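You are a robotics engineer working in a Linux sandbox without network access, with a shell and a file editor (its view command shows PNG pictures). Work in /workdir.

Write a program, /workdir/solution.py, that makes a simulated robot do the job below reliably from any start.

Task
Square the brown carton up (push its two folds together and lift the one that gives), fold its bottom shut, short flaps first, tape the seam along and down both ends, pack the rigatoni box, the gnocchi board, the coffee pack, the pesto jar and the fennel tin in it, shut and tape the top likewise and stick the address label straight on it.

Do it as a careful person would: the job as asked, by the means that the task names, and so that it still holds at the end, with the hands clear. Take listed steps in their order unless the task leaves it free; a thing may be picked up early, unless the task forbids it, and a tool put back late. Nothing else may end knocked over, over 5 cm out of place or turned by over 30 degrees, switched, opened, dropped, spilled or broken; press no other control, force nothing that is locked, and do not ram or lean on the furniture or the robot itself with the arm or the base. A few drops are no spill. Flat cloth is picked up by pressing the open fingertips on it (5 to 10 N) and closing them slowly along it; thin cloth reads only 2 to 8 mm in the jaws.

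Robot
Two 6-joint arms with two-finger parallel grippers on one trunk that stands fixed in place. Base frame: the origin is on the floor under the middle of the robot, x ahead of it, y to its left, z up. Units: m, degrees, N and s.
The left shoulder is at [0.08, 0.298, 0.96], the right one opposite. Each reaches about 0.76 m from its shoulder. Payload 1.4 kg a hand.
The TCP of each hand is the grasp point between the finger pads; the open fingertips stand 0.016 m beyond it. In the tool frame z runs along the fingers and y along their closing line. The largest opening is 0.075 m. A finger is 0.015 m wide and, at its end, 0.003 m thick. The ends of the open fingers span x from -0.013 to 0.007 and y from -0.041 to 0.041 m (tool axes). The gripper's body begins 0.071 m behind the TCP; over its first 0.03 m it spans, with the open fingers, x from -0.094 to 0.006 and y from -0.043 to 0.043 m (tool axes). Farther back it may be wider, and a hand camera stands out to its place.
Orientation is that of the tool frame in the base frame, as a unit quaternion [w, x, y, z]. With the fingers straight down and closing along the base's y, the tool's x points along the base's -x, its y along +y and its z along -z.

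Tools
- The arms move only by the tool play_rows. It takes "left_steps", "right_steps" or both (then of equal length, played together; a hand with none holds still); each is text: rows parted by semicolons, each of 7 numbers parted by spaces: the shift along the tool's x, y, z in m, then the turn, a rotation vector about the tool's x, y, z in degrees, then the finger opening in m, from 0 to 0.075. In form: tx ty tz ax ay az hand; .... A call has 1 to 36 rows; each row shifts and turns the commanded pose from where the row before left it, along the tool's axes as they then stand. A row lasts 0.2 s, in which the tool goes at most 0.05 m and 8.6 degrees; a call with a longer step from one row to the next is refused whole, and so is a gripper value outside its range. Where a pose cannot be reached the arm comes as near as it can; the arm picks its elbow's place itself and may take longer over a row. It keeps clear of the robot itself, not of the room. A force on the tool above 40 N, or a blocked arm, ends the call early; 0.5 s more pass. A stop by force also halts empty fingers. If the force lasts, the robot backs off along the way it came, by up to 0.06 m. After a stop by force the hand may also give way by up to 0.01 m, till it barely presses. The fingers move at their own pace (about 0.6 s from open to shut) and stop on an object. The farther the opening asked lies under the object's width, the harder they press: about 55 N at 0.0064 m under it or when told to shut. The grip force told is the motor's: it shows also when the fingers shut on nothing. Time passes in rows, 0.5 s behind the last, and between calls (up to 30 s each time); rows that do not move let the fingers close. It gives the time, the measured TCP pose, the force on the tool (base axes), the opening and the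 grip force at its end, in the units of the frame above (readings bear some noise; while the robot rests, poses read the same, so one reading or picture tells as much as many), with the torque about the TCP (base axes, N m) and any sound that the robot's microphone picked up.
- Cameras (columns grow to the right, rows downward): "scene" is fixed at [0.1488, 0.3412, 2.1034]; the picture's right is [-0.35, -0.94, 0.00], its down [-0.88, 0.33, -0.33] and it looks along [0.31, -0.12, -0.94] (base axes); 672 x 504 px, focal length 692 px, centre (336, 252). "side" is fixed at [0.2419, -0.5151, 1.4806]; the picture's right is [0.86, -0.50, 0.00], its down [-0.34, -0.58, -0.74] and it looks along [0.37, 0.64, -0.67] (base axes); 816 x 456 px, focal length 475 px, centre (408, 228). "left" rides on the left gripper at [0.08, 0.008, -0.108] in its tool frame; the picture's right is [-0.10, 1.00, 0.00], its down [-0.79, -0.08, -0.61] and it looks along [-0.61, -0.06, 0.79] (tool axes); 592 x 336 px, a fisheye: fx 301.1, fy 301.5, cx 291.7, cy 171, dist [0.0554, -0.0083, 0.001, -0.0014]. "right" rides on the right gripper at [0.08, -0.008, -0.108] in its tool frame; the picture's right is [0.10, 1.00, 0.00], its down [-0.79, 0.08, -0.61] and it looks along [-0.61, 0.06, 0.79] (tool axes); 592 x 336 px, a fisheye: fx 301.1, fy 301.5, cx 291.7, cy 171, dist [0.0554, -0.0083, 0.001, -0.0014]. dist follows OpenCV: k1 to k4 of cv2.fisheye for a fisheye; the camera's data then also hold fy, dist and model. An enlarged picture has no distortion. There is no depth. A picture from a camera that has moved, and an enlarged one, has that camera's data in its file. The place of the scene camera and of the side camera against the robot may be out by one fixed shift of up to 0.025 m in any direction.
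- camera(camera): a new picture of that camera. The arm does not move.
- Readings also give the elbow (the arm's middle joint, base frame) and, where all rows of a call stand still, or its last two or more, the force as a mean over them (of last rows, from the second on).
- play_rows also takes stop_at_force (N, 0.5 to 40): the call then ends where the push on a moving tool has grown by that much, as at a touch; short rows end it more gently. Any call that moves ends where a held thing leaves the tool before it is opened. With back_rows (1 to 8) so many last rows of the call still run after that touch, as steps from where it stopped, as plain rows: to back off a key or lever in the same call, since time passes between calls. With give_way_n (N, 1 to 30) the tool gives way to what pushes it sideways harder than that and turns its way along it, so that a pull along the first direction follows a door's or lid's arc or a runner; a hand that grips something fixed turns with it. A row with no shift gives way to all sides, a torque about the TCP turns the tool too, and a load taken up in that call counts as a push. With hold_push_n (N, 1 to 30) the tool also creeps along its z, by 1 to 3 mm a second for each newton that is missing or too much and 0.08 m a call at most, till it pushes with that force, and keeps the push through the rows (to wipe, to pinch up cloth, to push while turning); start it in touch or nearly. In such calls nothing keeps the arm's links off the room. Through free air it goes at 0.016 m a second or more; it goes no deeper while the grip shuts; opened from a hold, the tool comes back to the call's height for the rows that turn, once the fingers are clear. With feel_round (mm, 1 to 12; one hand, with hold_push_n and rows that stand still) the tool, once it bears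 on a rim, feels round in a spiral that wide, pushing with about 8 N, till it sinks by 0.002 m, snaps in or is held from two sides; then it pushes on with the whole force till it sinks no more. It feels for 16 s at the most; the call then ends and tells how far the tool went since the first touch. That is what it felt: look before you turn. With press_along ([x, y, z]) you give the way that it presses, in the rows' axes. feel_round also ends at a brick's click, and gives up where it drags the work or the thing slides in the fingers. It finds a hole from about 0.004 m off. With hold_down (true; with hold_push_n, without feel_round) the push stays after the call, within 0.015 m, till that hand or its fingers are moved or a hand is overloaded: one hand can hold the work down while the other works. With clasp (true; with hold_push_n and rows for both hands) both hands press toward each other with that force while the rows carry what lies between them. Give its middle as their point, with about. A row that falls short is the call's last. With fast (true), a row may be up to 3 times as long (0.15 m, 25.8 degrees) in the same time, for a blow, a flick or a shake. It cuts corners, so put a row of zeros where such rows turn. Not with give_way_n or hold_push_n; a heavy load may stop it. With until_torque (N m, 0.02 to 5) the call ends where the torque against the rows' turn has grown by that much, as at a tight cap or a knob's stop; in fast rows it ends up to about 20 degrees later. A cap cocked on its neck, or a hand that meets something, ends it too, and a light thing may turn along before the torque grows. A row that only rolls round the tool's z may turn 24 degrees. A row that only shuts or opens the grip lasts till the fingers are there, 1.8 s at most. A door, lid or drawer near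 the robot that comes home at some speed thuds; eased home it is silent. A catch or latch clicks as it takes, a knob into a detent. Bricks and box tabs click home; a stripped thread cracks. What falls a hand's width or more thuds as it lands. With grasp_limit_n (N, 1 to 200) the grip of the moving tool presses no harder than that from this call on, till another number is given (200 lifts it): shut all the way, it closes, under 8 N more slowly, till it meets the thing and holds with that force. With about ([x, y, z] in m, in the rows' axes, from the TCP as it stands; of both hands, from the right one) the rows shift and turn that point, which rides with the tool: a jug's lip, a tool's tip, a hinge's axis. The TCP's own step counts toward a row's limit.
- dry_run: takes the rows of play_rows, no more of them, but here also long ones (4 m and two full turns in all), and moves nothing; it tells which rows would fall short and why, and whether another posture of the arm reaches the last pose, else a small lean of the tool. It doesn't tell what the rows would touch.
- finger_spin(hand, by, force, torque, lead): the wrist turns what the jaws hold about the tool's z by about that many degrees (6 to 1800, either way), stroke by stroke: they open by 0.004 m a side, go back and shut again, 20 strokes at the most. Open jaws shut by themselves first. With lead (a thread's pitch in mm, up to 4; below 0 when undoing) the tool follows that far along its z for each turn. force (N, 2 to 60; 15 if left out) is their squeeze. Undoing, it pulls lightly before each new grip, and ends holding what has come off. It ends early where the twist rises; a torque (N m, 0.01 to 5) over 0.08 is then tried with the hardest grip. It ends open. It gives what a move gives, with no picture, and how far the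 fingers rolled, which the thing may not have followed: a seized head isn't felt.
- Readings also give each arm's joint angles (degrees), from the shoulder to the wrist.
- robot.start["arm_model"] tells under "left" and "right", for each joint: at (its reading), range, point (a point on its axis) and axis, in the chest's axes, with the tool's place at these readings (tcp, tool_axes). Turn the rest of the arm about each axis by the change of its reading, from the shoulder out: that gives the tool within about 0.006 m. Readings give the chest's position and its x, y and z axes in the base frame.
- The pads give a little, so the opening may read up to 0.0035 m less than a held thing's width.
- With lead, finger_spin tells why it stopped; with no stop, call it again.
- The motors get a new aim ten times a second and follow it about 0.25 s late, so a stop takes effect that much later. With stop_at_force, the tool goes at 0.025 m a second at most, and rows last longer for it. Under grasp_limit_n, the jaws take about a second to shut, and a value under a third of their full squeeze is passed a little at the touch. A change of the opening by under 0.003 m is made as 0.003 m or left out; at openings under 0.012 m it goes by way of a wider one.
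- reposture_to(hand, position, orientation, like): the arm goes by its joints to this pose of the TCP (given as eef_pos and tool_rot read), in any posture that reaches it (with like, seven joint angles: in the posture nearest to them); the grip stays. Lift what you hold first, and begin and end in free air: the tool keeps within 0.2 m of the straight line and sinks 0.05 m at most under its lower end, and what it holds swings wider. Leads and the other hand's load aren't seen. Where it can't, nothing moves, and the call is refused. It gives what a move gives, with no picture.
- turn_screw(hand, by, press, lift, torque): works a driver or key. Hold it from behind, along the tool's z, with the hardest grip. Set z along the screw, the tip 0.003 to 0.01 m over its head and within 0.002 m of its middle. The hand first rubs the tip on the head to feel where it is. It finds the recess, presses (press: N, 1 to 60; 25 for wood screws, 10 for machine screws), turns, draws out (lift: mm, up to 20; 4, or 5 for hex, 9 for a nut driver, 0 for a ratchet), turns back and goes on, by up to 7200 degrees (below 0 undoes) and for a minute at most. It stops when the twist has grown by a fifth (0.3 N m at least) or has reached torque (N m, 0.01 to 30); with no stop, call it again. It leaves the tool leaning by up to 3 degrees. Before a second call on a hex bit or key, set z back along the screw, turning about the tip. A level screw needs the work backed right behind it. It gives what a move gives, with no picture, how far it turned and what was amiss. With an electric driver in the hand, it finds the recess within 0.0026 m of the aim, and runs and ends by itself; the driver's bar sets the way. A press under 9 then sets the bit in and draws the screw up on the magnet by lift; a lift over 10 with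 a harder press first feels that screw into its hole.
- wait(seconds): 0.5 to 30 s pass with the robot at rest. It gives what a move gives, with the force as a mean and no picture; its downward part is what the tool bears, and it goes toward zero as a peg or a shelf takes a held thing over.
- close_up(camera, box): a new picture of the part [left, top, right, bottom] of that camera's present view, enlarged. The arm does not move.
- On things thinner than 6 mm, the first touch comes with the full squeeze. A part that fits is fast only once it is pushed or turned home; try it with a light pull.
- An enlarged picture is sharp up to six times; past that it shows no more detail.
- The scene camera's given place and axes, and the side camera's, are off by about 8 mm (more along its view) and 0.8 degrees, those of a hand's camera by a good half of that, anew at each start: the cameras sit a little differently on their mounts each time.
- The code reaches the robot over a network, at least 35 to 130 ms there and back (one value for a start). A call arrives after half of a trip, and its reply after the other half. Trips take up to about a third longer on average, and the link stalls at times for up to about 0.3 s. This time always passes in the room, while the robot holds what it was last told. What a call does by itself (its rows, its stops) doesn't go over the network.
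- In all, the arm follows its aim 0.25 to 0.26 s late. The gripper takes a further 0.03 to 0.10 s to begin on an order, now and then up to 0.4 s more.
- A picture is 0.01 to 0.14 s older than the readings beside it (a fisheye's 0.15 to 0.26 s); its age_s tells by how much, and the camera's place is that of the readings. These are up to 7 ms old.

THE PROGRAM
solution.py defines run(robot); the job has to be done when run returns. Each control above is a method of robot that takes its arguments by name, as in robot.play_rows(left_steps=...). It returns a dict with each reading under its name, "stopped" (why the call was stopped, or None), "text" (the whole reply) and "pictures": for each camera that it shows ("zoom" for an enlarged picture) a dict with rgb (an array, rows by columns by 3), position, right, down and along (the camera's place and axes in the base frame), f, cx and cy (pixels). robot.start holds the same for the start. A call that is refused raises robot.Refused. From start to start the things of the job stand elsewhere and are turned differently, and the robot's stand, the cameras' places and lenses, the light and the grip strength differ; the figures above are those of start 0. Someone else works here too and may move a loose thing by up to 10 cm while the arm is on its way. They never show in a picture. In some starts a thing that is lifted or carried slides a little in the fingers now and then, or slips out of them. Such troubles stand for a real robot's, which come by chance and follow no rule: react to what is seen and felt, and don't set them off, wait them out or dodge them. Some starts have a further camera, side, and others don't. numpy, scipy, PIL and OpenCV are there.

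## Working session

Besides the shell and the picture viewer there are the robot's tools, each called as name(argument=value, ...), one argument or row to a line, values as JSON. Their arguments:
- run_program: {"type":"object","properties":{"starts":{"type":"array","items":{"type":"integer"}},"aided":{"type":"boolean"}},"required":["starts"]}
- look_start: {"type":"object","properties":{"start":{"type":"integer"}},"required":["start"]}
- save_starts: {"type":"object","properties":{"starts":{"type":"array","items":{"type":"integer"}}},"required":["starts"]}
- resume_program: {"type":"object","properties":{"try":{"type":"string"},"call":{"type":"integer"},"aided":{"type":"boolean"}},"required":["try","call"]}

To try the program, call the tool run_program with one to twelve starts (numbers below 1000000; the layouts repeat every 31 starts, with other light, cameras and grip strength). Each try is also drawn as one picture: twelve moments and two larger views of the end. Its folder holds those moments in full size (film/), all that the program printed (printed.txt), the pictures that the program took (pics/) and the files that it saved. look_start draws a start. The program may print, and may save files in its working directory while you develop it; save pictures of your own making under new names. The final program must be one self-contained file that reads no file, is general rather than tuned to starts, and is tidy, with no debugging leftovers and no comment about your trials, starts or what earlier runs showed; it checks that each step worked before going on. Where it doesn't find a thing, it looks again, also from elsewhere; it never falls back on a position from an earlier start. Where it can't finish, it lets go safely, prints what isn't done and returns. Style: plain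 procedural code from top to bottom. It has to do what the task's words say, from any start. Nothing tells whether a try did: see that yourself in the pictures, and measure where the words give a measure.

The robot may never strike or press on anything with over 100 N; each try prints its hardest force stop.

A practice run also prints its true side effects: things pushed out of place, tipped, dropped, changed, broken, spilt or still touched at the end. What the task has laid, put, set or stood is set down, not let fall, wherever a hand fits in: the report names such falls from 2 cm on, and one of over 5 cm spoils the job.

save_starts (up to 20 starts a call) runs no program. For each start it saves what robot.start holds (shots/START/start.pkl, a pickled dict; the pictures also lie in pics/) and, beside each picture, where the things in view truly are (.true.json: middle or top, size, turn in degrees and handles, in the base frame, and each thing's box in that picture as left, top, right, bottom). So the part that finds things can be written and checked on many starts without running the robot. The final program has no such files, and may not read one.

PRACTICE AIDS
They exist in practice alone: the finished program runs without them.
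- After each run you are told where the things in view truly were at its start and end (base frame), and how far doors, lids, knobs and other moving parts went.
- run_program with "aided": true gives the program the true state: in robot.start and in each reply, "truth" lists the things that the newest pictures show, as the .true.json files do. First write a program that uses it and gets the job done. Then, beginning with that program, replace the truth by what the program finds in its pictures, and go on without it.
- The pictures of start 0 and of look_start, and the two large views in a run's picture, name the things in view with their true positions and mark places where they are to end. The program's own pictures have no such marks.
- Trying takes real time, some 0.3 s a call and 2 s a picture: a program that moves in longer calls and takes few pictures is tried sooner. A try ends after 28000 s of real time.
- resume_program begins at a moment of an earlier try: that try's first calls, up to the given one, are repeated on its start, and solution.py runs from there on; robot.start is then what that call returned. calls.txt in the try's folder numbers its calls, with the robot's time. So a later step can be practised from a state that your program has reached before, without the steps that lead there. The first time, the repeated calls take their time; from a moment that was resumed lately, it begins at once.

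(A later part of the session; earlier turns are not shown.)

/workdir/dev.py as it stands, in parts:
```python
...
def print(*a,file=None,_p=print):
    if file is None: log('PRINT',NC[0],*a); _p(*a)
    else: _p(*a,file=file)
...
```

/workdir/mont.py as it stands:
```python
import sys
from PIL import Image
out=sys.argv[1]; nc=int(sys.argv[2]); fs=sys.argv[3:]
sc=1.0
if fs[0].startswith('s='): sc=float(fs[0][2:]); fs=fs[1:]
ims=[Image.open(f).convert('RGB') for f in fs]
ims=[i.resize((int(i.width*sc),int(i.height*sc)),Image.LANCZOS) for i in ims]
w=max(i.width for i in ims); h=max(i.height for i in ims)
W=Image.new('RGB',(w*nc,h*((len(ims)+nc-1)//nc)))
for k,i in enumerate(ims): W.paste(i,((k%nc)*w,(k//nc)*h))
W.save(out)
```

View /workdir/v/m.png

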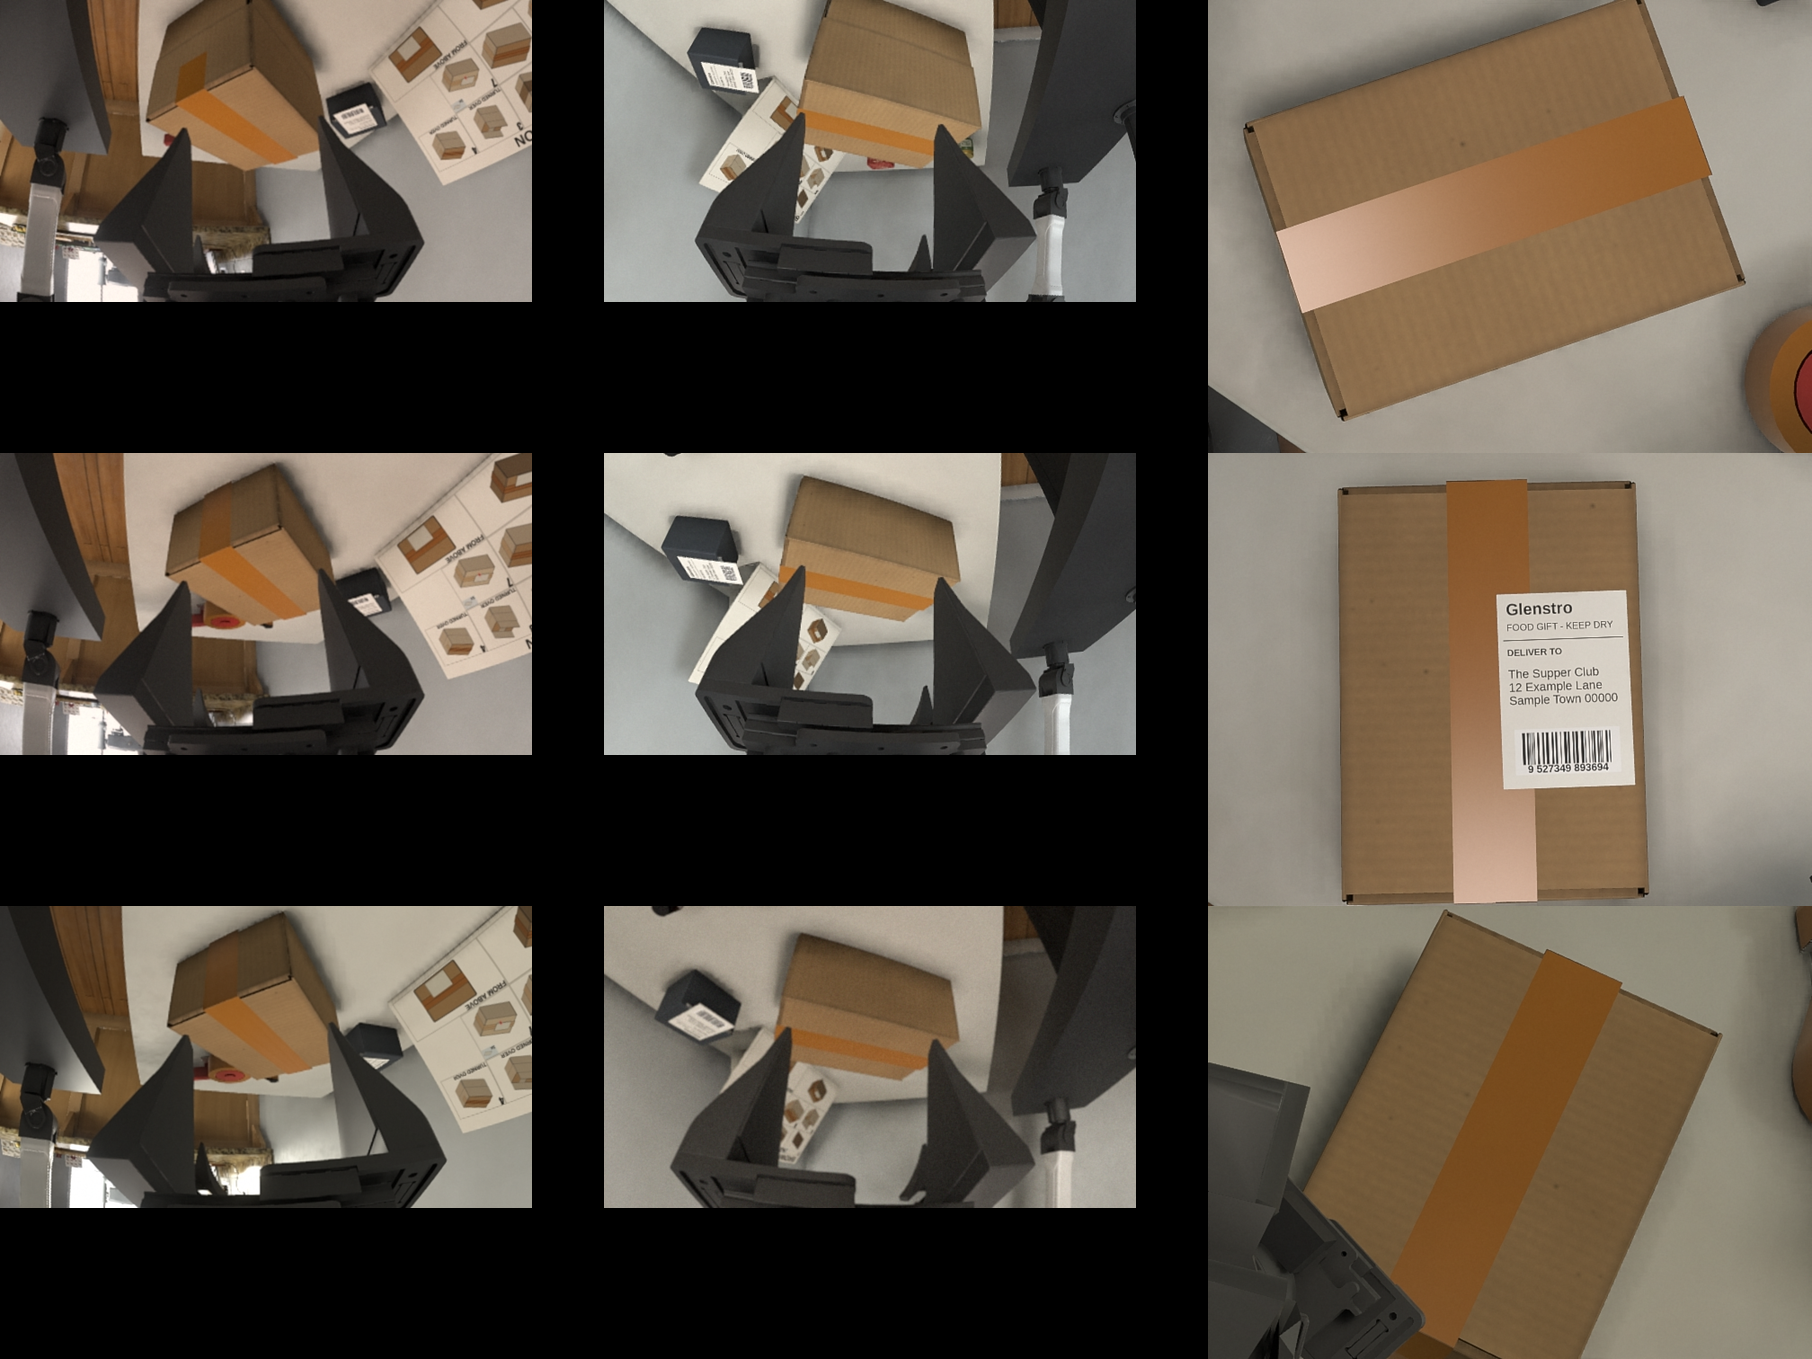

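```bash
cd /workdir; export OMP_NUM_THREADS=1; python3 mont.py v/m.png 3 s=0.75 runs/060_start{22,28,3,14,5,9}/p???_down.png; for s in 0 7 5 9 14; do echo "== $s"; cat runs/060_start$s/log.txt | grep -av '^cal\|^goods$\|^[0-9]*:[a-z]*$' | sed 's/  */ /g; s/\. / /g; s/\.\]/]/g; s/\[ /[/g' | cut -c1-150 | paste -sd'|' | sed 's/|/; /g'; done
```

```text
== 0
gun 1.36 1.54; <s0 50 66s>; L61 51,-3/0 s0.75 a22 rw=22; L73 51,-5/-0 s0.70; <s1 73 125s>; L85 39,-4/10 s0.59 off [-35 -2] a83 rw=83; <s2 85 147s>; L96 42,-4/-1 s0.71; L136 42,-4/-3 s0.74 [54 54]; <s3 136 244s>; L147 42,-12/51 s0.47 [54 54]; <turn0 147 264s>; gun 1.39 1.48; gun 1.59 1.35; handle 1.30 [4 0] -2.0; edge 9; up 2 -3; up 8 -4; up 14 -4; up 20 4; up 26 44; sunk -10; far wall -5; !! 191 heard: snap; cut 52 -5; L203 42,-12/51 s0.50; <s4 206 386s>; L217 44,-8/-1 s0.69; PRINT 237 Not done (the carton is not to be seen as it should stand): turning it over, packing, folding the top, taping the top, sticking the label on; turn_upright locate locate; EASED right 160 lay_tape [0.7 -0.39 1.1 ] [-20 60 14 70 43 16] 18deg 0mm; END 238 491.8
== 7
gun 1.41 1.47; <s0 50 69s>; L61 39,-20/-12 g2 s0.72 a24 rw=23; L73 40,-13/-13 s0.61; <s1 73 130s>; L84 42,-5/1 s0.81; L96 42,-4/2 s0.69; <s2 96 171s>; L137 43,-4/-1 s0.67 [54 53]; <s3 137 250s>; L148 42,-12/50 s0.79 [53 54] ERR [4 1 0]; <turn0 148 272s>; gun 1.26 0.80; gun 1.60 1.35; handle 1.49 [-4 -3] -1.0; edge 7; up 2 35; sunk 7; far wall -7; !! 188 heard: snap; cut 52 -7; L201 42,-12/49 s0.87; <s4 204 388s>; L215 44,-8/0 s0.74; L227 35,-8/2 s0.44 off [-82 2]; !! 229 left hand out of reach, approached as far as the arm can: row 4 (row 4: the arm would meet the robot's body; s; 230:STOP fbf=90 lbf=90 rbf=90 rw=90; PRINT 230 Stopped: out of reach; !! 233 stopped in row 9 (left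 hand): the arm was blocked (forearm on something outside); the commanded pose is now th; 234:STOP bbf=90 fbf=90 lbf=90 rbf=90 rw=90; !! 235 the left forearm leant on something, up to 22 N ;  hardest press of base, trunk or arm so far: 49 N; !! 236 the left forearm leant on something, up to 11 N ;  hardest press of base, trunk or arm so far: 49 N; !! 237 the left forearm leant on something, up to 9 N ;  hardest press of base, trunk or arm so far: 49 N; !! 238 hardest press of base, trunk or arm so far: 49 N; !! 239 hardest press of base, trunk or arm so far: 49 N; L242 35,-8/1 g1 s0.53 off [-138 93]; !! 243 hardest press of base, trunk or arm so far: 49 N; !! 244 left hand out of reach, approached as far as the arm can: row 4 (row 4: the arm would meet the robot's body; s; 245:STOP bbf=90 fbf=90 lbf=90 rbf=90 rw=90; PRINT 245 Stopped: out of reach; !! 246 hardest press of base, trunk or arm so far: 49 N; !! 247 hardest press of base, trunk or arm so far: 49 N; !! 248 stopped in row 10 (left hand): the arm was blocked (forearm on something outside); the commanded pose is now t; 249:STOP bbf=90 fbf=90 lbf=90 rbf=90 rw=90; !! 250 the left forearm leant on something, up to 19 N ;  hardest press of base, trunk or arm so far: 53 N; !! 251 the left forearm leant on something, up to 20 N ;  hardest press of base, trunk or arm so far: 53 N; !! 252 the left forearm leant on something, up to 24 N ;  hardest press of base, trunk or arm so far: 53 N; !! 253 hardest press of base, trunk or arm so far: 53 N; !! 254 hardest press of base, trunk or arm so far: 53 N; L257 35,-8/1 g1 s0.52 off [-138 93]; !! 258 hardest press of base, trunk or arm so far: 53 N; !! 259 left hand out of reach, approached as far as the arm can: row 4 (row 4: the arm would meet the robot's body; s; 260:STOP bbf=90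 fbf=90 lbf=90 rbf=90 rw=90; PRINT 260 Stopped: out of reach; !! 261 hardest press of base, trunk or arm so far: 53 N; !! 262 hardest press of base, trunk or arm so far: 53 N; !! 263 stopped in row 10 (left hand): the arm was blocked (forearm on something outside); the commanded pose is now t; 264:STOP bbf=90 fbf=90 lbf=90 rbf=90 rw=90; !! 265 the left forearm leant on something, up to 27 N ;  hardest press of base, trunk or arm so far: 54 N; !! 266 the left forearm leant on something, up to 14 N ;  hardest press of base, trunk or arm so far: 54 N; !! 267 the left forearm leant on something, up to 13 N ;  hardest press of base, trunk or arm so far: 54 N; !! 268 hardest press of base, trunk or arm so far: 54 N; !! 269 hardest press of base, trunk or arm so far: 54 N; L272 35,-8/1 g1 s0.52 off [-138 93]; !! 273 hardest press of base, trunk or arm so far: 54 N; !! 274 left hand out of reach, approached as far as the arm can: row 4 (row 4: the arm would meet the robot's body; s; 275:STOP bbf=90 fbf=90 lbf=90 rbf=90 rw=90; PRINT 275 Stopped: out of reach; !! 276 hardest press of base, trunk or arm so far: 54 N; !! 277 hardest press of base, trunk or arm so far: 54 N; !! 278 stopped in row 10 (left hand): the arm was blocked (forearm on something outside); the commanded pose is now t; 279:STOP bbf=90 fbf=90 lbf=90 rbf=90 rw=90; !! 280 the left forearm leant on something, up to 22 N ;  hardest press of base, trunk or arm so far: 54 N; !! 281 the left forearm leant on something, up to 22 N ;  hardest press of base, trunk or arm so far: 54 N; !! 282 the left forearm leant on something, up to 23 N ;  hardest press of base, trunk or arm so far: 54 N; !! 283 hardest press of base, trunk or arm so far: 54 N; !! 284 hardest press of base, trunk or arm so far: 54 N; L287 35,-8/1 g1 s0.52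 off [-138 93]; PRINT 287 Not done (the carton does not get onto its bottom): turning it over, packing, folding the top, taping the top, sticking the label on.; turn_upright; !! 288 hardest press of base, trunk or arm so far: 54 N; !! 289 hardest press of base, trunk or arm so far: 54 N; !! 290 hardest press of base, trunk or arm so far: 54 N; !! 291 hardest press of base, trunk or arm so far: 54 N; !! 292 hardest press of base, trunk or arm so far: 54 N; !! 293 hardest press of base, trunk or arm so far: 54 N; EASED left 189 cut_tape [0.48 0.09 1.11] [11 50 14 101 26 -77] 17deg 0mm; EASED right 243 clasp [0.31 -0.23 0.87] [-5 -22 174 -30 54 -8] 46deg 0mm; EASED right 292 go_to_rest [0.34 -0.42 1.06] [-30 12 72 99 62 -96] 14deg 0mm; END 293 551.5
== 5
gun 1.68 1.23; <s0 50 67s>; L61 41,-12/9 s0.93 a22 rw=22; L73 41,-13/8 s0.87; <s1 73 125s>; L85 41,-4/-1 s0.87; <s2 85 147s>; L125 42,-4/-3 s0.79 [52 52]; <s3 125 223s>; L136 42,-12/50 s0.76 [54 52]; <turn0 136 244s>; gun 1.58 1.08; gun 1.68 1.53; handle 1.47 [-1 0] -2.0; edge 8; up 2 -2; up 8 7; up 14 45; sunk -2; far wall -9; !! 179 heard: snap; cut 52 -8; L192 42,-12/50 s0.82; <s4 195 363s>; L206 44,-8/-0 s0.86; L218 43,-8/-1 s0.77; L230 34,-17/-1 s0.70 off [-93 1]; L241 43,-17/0 s0.84; <s5 241 444s>; r pes 1.5/1; in [-4 -2 -2]; l rig 1.4/5; r rig 1.2/3; in [-3 -0 -1]; l fen 1.4/3; r fen 1.6/3; in [-2 -1 -0]; l cof 1.7/3; !! 328 stopped in row 9 (left hand): the arm was blocked (forearm on something outside); the commanded pose is now th; 329:STOP bbf=90 rbf=90 rw=90; PRINT 329 Not done (stopped in row 9 (left hand): the arm was blocked (forearm on something outside); the commanded pose is now the measured one): pac; pack_goods find_goods go_to_rest travel; !! 330 the left forearm leant on something, up to 15 N ;  hardest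 press of base, trunk or arm so far: 48 N; !! 331 the left forearm leant on something, up to 13 N ;  hardest press of base, trunk or arm so far: 48 N; !! 332 hardest press of base, trunk or arm so far: 48 N; !! 333 hardest press of base, trunk or arm so far: 48 N; EASED left 324 hand_over [0.39 0.06 0.94] [33 66 14 110 89 14] 26deg 0mm; EASED left 325 go_to_rest [0.39 0.08 0.94] [32 67 14 114 87 11] 30deg 0mm; END 333 616.4
== 9
gun 1.42 1.57; <s0 50 68s>; L61 40,-12/-1 s0.79 a22 rw=22; L73 40,-5/-2 s0.81; <s1 73 128s>; L85 41,-4/1 s0.75; <s2 85 151s>; L126 42,-4/-2 s0.77 [53 51]; <s3 126 231s>; L137 42,-12/51 s0.71 [53 53]; <turn0 137 253s>; gun 1.47 1.32; gun 1.68 1.52; handle 1.43 [2 0] 0.0; edge 5; up 2 6; up 8 40; sunk 0; far wall -9; !! 179 heard: snap; cut 52 -7; L192 42,-12/51 s0.78; <s4 195 373s>; L206 44,-8/-0 s0.84; L218 44,-8/-0 s0.73; L230 43,-17/-0 s0.72; <s5 230 440s>; l cof 1.6/4; !! 246 stopped in row 8 (left hand): the arm was blocked (forearm on something outside); the commanded pose is now th; 247:STOP bbf=90 rbf=90 rw=90; PRINT 247 Not done (stopped in row 8 (left hand): the arm was blocked (forearm on something outside); the commanded pose is now the measured one): pac; pack_goods find_goods go_to_rest travel; END 251 478.3
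== 14
gun 1.42 1.31; <s0 50 63s>; L61 48,-4/6 s0.63 a22 rw=21; L73 48,-5/6 s0.70; <s1 73 123s>; L85 45,-4/-0 s0.74; <s2 85 144s>; L125 46,-4/-3 s0.74 [53 52]; <s3 125 221s>; L136 46,-8/51 s0.44 [55 53]; <turn0 136 241s>; gun 1.42 1.31; gun 1.68 1.46; handle 1.01 [-5 3] -3.0; edge 13; up 2 0; up 8 40; sunk 3; far wall -10; !! 177 heard: snap; cut 52 -14; L189 46,-7/51 s0.48 a96 ERR [-6 6 0]; <s4 192 358s>; L203 46,-8/-1 s0.72; L215 43,-8/-6 s0.46 off [-29 9]; L227 46,-19/-1 s0.62 ERR [2 -4 2]; <s5 227 429s>; l rig 1.4/1; goods rig 1.36 e[-2 -0] -0; r rig 1.3/3; in [-1 2 1]; l pes 1.5/2; r pes 1.5/8; in [-2 1 -0]; l fen 1.0/8; r fen 1.6/3; in [-1 2 1]; l cof 1.5/5; r cof 1.3/3; in [0 4 1]; l gno 1.5/9; r gno 1.3/4; in [0 3 1]; L381 46,-19/-1 s0.67; <s6 381 735s>; L392 46,-6/-0 s0.76; L433 47,-6/-3 s0.77 [54 53]; <s7 433 830s>; L444 47,-11/49 s0.53 [54 54]; <turn1 444 851s>; gun 1.42 0.90; gun 1.65 0.67; gun 1.65 0.14; gun 1.67 0.15; gun 1.68 0.16; gun 1.68 0.70; PRINT 455 Not done (the tape gun was not found): taping the top, sticking the label on.; tape_seam tried fetch_gun find_gun; EASED right 149 lay_tape [0.73 -0.38 1.12] [-18 60 14 59 44 20] 17deg 0mm; EASED left 163 lay_tape [0.5 0.17 1.02] [-0 48 40 101 25 -106] 16deg 0mm; EASED left 178 cut_tape [0.51 0.13 1.11] [5 53 14 111 25 -93] 27deg 0mm; EASED right 459 back_off [0.54 -0.33 1.05] [7 55 14 108 107 -92] 24deg 0mm; EASED right 460 go_to_rest [0.53 -0.34 1.04] [6 55 14 110 107 -93] 26deg 0mm; END 461 878.7
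```

View /workdir/v/m.png

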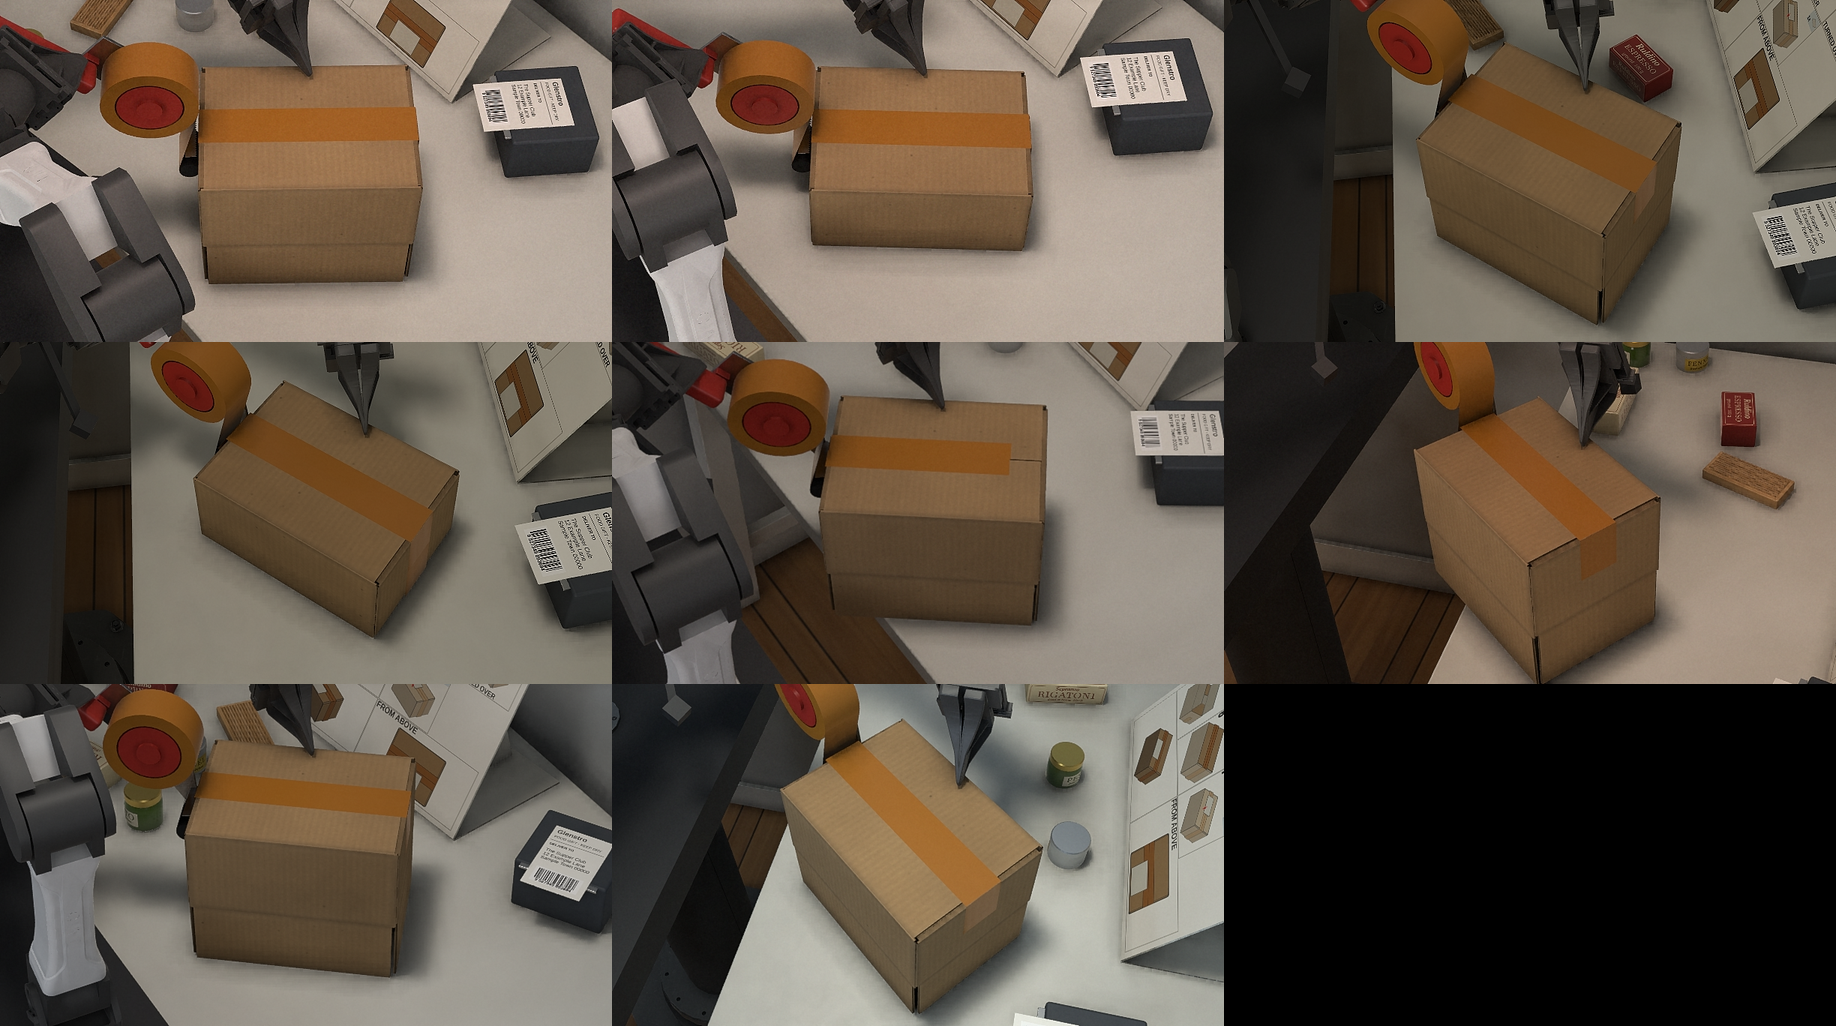

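```bash
cd /workdir; cat tr.sh; ./tr.sh 150 164 runs/060_start3 | cut -c1-170; echo; ./tr.sh 485 495 runs/060_start28 | cut -c1-170
```

```text
#!/bin/bash
# compact trace: tr.sh from to [rundir]
R=${3:-$(python3 -c "from util import *;print(last())")}
awk -v a=$1 -v b=$2 '/^[0-9]/{p=($1>=a && $1<=b)} p' $R/trace.txt | sed 's/ q \[.*//; s/{}//; s/ real=[0-9.]*//' | grep -v 'close_up\|camera' | cut -c1-170 | paste -sd' ' | sed 's/ \([0-9]* \(play_rows\|wait\|reposture_to\)\)/\n\1/g; s/play_rows//g; s/  */ /g; s/\. / /g; s/\.\]/]/g; s/\[ /[/g; s/ ff \[-\?0 -\?0 -\?0\]//g; s/!! None//g'
150 t=279.8 r cmd [0.541 -0.212 0.981] err [-6 0 1] rot [0 1 0] F [8 -2 1] w 0.0218
151 t=282.0 r cmd [0.541 -0.212 0.879] err [-3 -1 2] rot [-0 0 0] F [2 -0 -2] w 0.0218
152 t=284.4 r cmd [0.525 -0.2 0.879] err [-2 5 3] rot [1 1 0] ff [-6 5 0] F [6 -5 -2] w 0.0218
153 t=285.1 r cmd [0.522 -0.197 0.887] err [1 3 0] rot [1 0 0] ff [-7 5 -1] F [11 -6 -3] w 0.0218
154 t=286.3 r cmd [0.521 -0.196 0.909] err [1 2 2] rot [1 -0 0] ff [-8 3 0] F [1 -2 -7] w 0.0218
155 t=287.4 r cmd [0.521 -0.196 0.926] err [-0 2 3] rot [1 0 0] ff [-8 3 0] F [-4 -4 -9] w 0.0218  ['heard: rip']
156 t=289.4 r cmd [0.51 -0.188 0.939] err [14 -7 1] rot [-1 -2 -0] ff [-2 2 0] F [10 -5 -0] w 0.0218
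157 t=290.8 r cmd [0.51 -0.188 0.945] err [14 -8 1] rot [-1 -2 -0] ff [-2 2 0] F [12 -4 0] w 0.0218
158 t=292.3 r cmd [0.51 -0.188 0.951] err [15 -5 1] rot [-1 -2 0] ff [-2 2 0] F [11 -5 2] w 0.0218
159 t=293.9 r cmd [0.51 -0.188 0.957] err [-23 17 8] rot [4 4 1] ff [-2 2 0] F [10 -2 3] w 0.0218
160 t=294.9 r cmd [0.492 -0.173 0.957] err [-13 11 7] rot [3 2 1] ff [-1 1 0] F [8 -2 3] w 0.0218
161 t=296.1 r cmd [0.489 -0.171 0.951] err [-5 9 9] rot [2 1 1] ff [0 1 -8] F [2 -1 11] w 0.0218  ['heard: snap, rip']
162 t=297.5 r cmd [0.47 -0.156 0.96 ] err [12 -3 1] rot [-0 -2 -0] ff [1 0 -8] F [6 -1 7] w 0.0218
163 t=298.9 r cmd [0.439 -0.131 0.951] err [11 -3 0] rot [-0 -2 0] ff [-1 -0 -8] F [6 -1 7] w 0.0218  ['heard: rip']
164 t=300.4 r cmd [0.404 -0.102 0.951] err [-2 0 -0] rot [0 0 1] ff [-2 -1 -8] F [5 -1 7] w 0.0218  ['heard: rip']

485 t=950.5 l cmd [0.39 -0.051 0.857] err [-3 -2 -7] rot [1 0 -0] ff [0 0 -20] F [-4 4 24] w 0.0444
486 t=958.4 r cmd [0.568 -0.21 0.898] err [-6 -0 -3] rot [0 1 -1] F [12 -2 -0] w 0.0218
487 t=960.6 r cmd [0.568 -0.21 0.796] err [-5 -0 -0] rot [-0 1 -0] F [2 -1 -2] w 0.0218
488 t=963.3 r cmd [0.553 -0.197 0.796] err [-4 5 -1] rot [1 0 0] ff [-6 5 0] F [12 -5 -3] w 0.0218  ['heard: rip']
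489 t=964.3 r cmd [0.549 -0.193 0.804] err [1 3 0] rot [1 -1 1] ff [-7 5 1] F [11 -6 -4] w 0.0218  ['heard: snap, rip']
490 t=965.5 r cmd [0.548 -0.192 0.826] err [1 3 -0] rot [1 -1 1] ff [-8 4 2] F [8 -6 -8] w 0.0218  ['heard: rip']
491 t=966.7 r cmd [0.547 -0.191 0.843] err [2 3 -0] rot [1 -1 1] ff [-8 4 2] F [5 -4 -8] w 0.0218  ['heard: rip']
492 t=968.8 r cmd [0.538 -0.183 0.856] err [13 -4 3] rot [-1 -2 0] ff [-2 2 0] F [4 -2 -0] w 0.0218  ['heard: rip']
493 t=970.2 r cmd [0.538 -0.183 0.862] err [-15 14 6] rot [3 2 1] ff [-2 2 0] F [6 -1 -2] w 0.0218
494 t=971.2 r cmd [0.521 -0.168 0.868] err [-16 8 0] rot [2 3 0] ff [-1 1 0] F [8 -2 -1] w 0.0218
495 t=972.5 r cmd [0.518 -0.165 0.868] err [-9 3 -2] rot [1 2 0] ff [1 1 -8] F [4 -1 4] w 0.0218  ['heard: rip']
```

```bash
cd /workdir; export OMP_NUM_THREADS=1; d=runs/060_start3; ls $d/*.png | xargs -n1 basename | paste -sd' '; python3 mont.py v/m.png 3 s=0.8 $d/p164_half.png $d/tape0_s.png $d/p209_hang.png $d/p221_hang.png runs/060_start9/p*_half.png runs/060_start0/p*_half.png
```

```text
film.png p077_hang.png p164_half.png p177_down.png p209_hang.png p221_hang.png p360_STOP.png tape0_l.png tape0_r.png tape0_s.png
```

View /workdir/v/m.png

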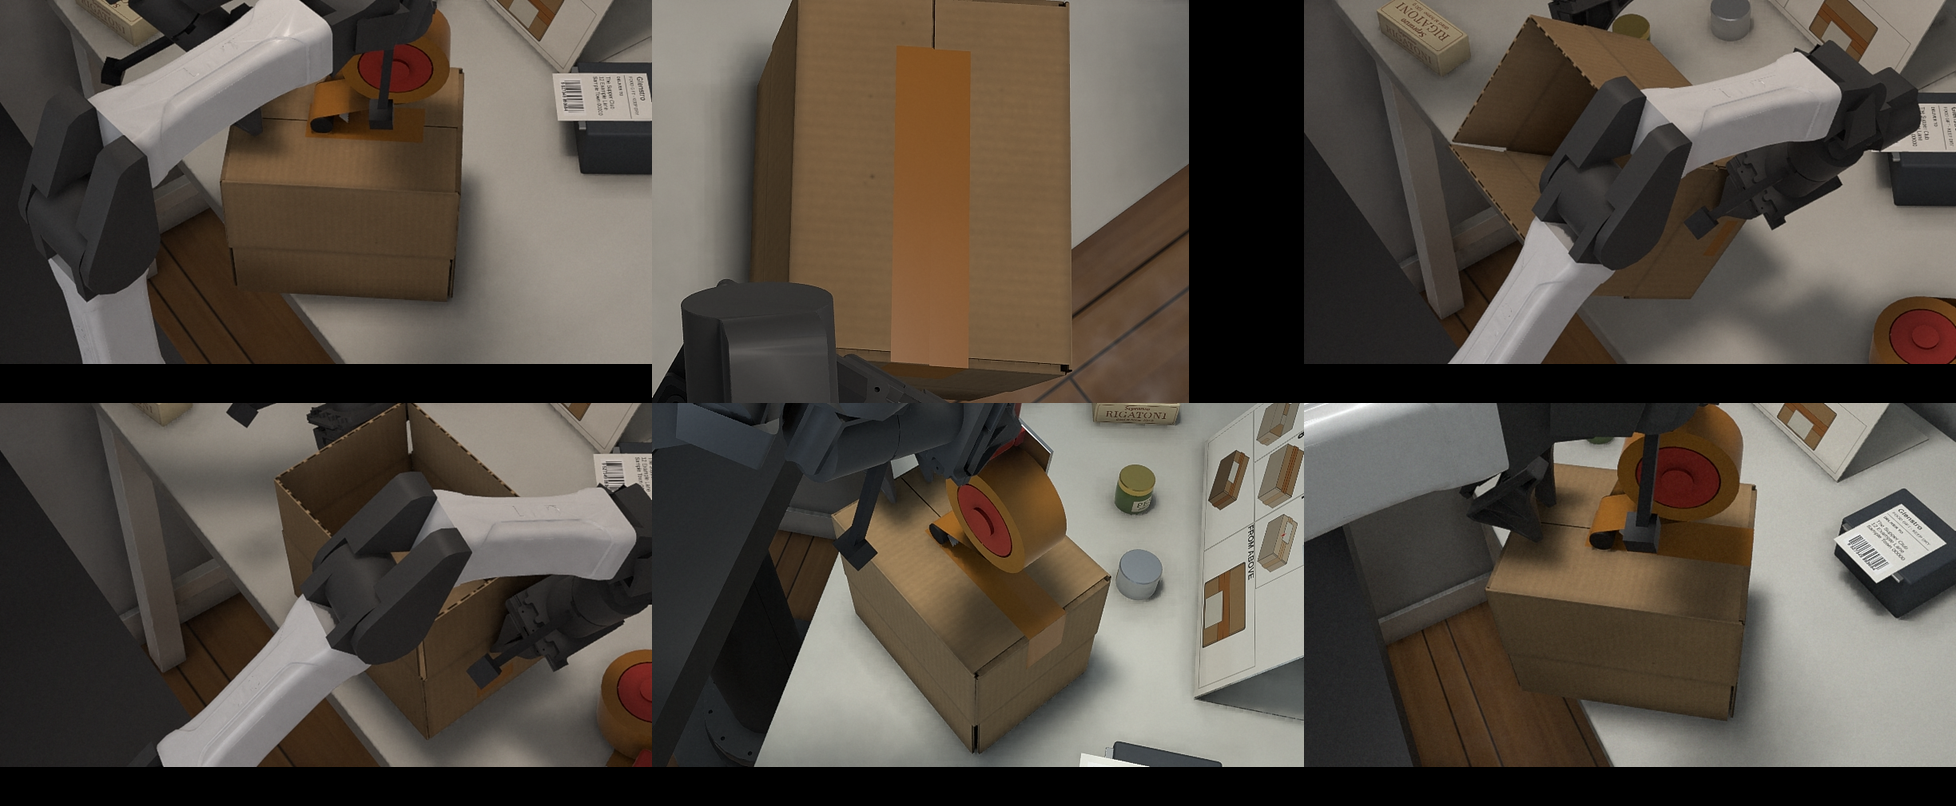

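```bash
cd /workdir; cat > tp.py <<'E'
import sys,re,glob,numpy as np
for d in sorted(sum([glob.glob('runs/%s_*'%n) for n in sys.argv[1:]],[])):
    try: T=open(d+'/trace.txt').read()
    except: continue
    calls=re.split(r'\n(?=\d+ )',T); out=[];on=False
    for c in calls:
        m=re.search(r' r cmd \[(.*?)\] err \[(.*?)\] rot \[(.*?)\] ff \[(.*?)\] F \[(.*?)\] w (0\.02[0-4]\d)',c)
        if not m: continue
        p,e,r,ff,F=[np.array(m.group(i).split(),float) for i in range(1,6)]
        h=re.search(r'heard: ([a-z, ]*)',c); h=h.group(1).replace(', ','+') if h else ''
        if not on and np.hypot(ff[0],ff[1])>6.5 and ff[0]<0 and abs(ff[2])<.5: on=True; out.append('\n%s %s:'%(d[5:],c.split()[0])); z0=p[2]+0.058; n=0; u=ff/np.linalg.norm(ff); p0=p
        if on:
            out.append('(%.0f,%.0f)%s'%(((p-p0)*1000+e)@u,(p[2]-z0)*1000+e[2],h)); n+=1
            if ((p-p0)*1000+e)@u>100 or n>16: on=False
    print(*out,end='')
print()
E
python3 tp.py 058 059 060; ls runs | cut -d_ -f1 | uniq | tail -30 | paste -sd' '
```

```text
059_start14 81: (10,-57) (11,-55) (13,-54) (15,-53) (73,-17) (-8,-48)
059_start5 83: (22,-53) (23,-50) (25,-50) (27,-50) (29,-49) (-8,-48)
060_start0 163: (6,-58) (7,-49) (8,-28)rip (9,-8)rip (6,1)rip (6,6) (6,12) (14,23)rip (53,31) (61,28) (56,23)rip (61,24) (100,14)rip (156,15)rip
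060_start14 152: (8,-55)rip (10,-50) (11,-28)rip (13,-7)rip (14,7)rip (53,14) (66,16) (62,12)rip (66,11) (100,14)rip (163,14)rip
060_start22 153: (7,-55)rip (8,-50) (8,-25)rip (10,-10)rip (27,9)rip (58,13) (62,16) (54,9)rip (59,7)rip (106,15)rip 
060_start22 470: (7,-57)rip (8,-49) (9,-29)rip (8,-10)rip (50,6)rip (63,14) (53,5)rip (59,3)rip (99,14)rip (158,14)rip
060_start28 177: (4,-55) (5,-50) (6,-24)rip (4,-10)rip (3,2) (3,9) (13,20)rip (51,27) (58,22) (53,18)rip (58,19) (97,14)rip (155,14)rip 
060_start28 488: (6,-59)rip (7,-50)snap+rip (8,-28)rip (9,-11)rip (8,5)rip (41,14) (61,14) (56,12)rip (59,11) (97,14)rip (158,14)rip
060_start3 152: (5,-55) (5,-50) (6,-26) (7,-8)rip (4,3) (3,9) (4,15) (48,28) (60,27) (56,23)snap+rip (59,24) (100,14)rip (157,14)rip
060_start5 153: (7,-55) (8,-48)rip (8,-26)rip (8,-10) (6,3) (15,14)rip (54,20) (60,18) (56,16)rip (60,16) (104,15)rip
060_start7 164: (6,-56)rip (7,-49) (7,-25)rip (7,-10)rip (43,9)rip (58,15) (48,8)rip (57,6)rip (104,14)rip
060_start9 154: (5,-55) (6,-49)rip (5,-26)rip (5,-9)rip (11,9)rip (45,15) (59,17) (52,14)rip (58,14) (100,15)rip
031 032 033 034 035 036 037 038 039 040 041 042 043 044 045 046 047 048 049 050 051 052 053 054 055 056 057 058 059 060
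```

```bash
cd /workdir; export OMP_NUM_THREADS=1; ls runs/060_start*/p*_hang.png | sed 's/runs.060_start//' | paste -sd' '; python3 mont.py v/m.png 4 s=0.55 $(ls runs/060_start{22,28,3,14,5,9,0,7}/p*_hang.png | head -24)
```

```text
0/p077_hang.png 0/p221_hang.png 14/p077_hang.png 14/p207_hang.png 14/p219_hang.png 22/p077_hang.png 22/p209_hang.png 22/p221_hang.png 28/p101_hang.png 28/p235_hang.png 28/p247_hang.png 3/p077_hang.png 3/p209_hang.png 3/p221_hang.png 5/p077_hang.png 5/p210_hang.png 5/p222_hang.png 7/p088_hang.png 7/p219_hang.png 9/p077_hang.png 9/p210_hang.png 9/p222_hang.png
```

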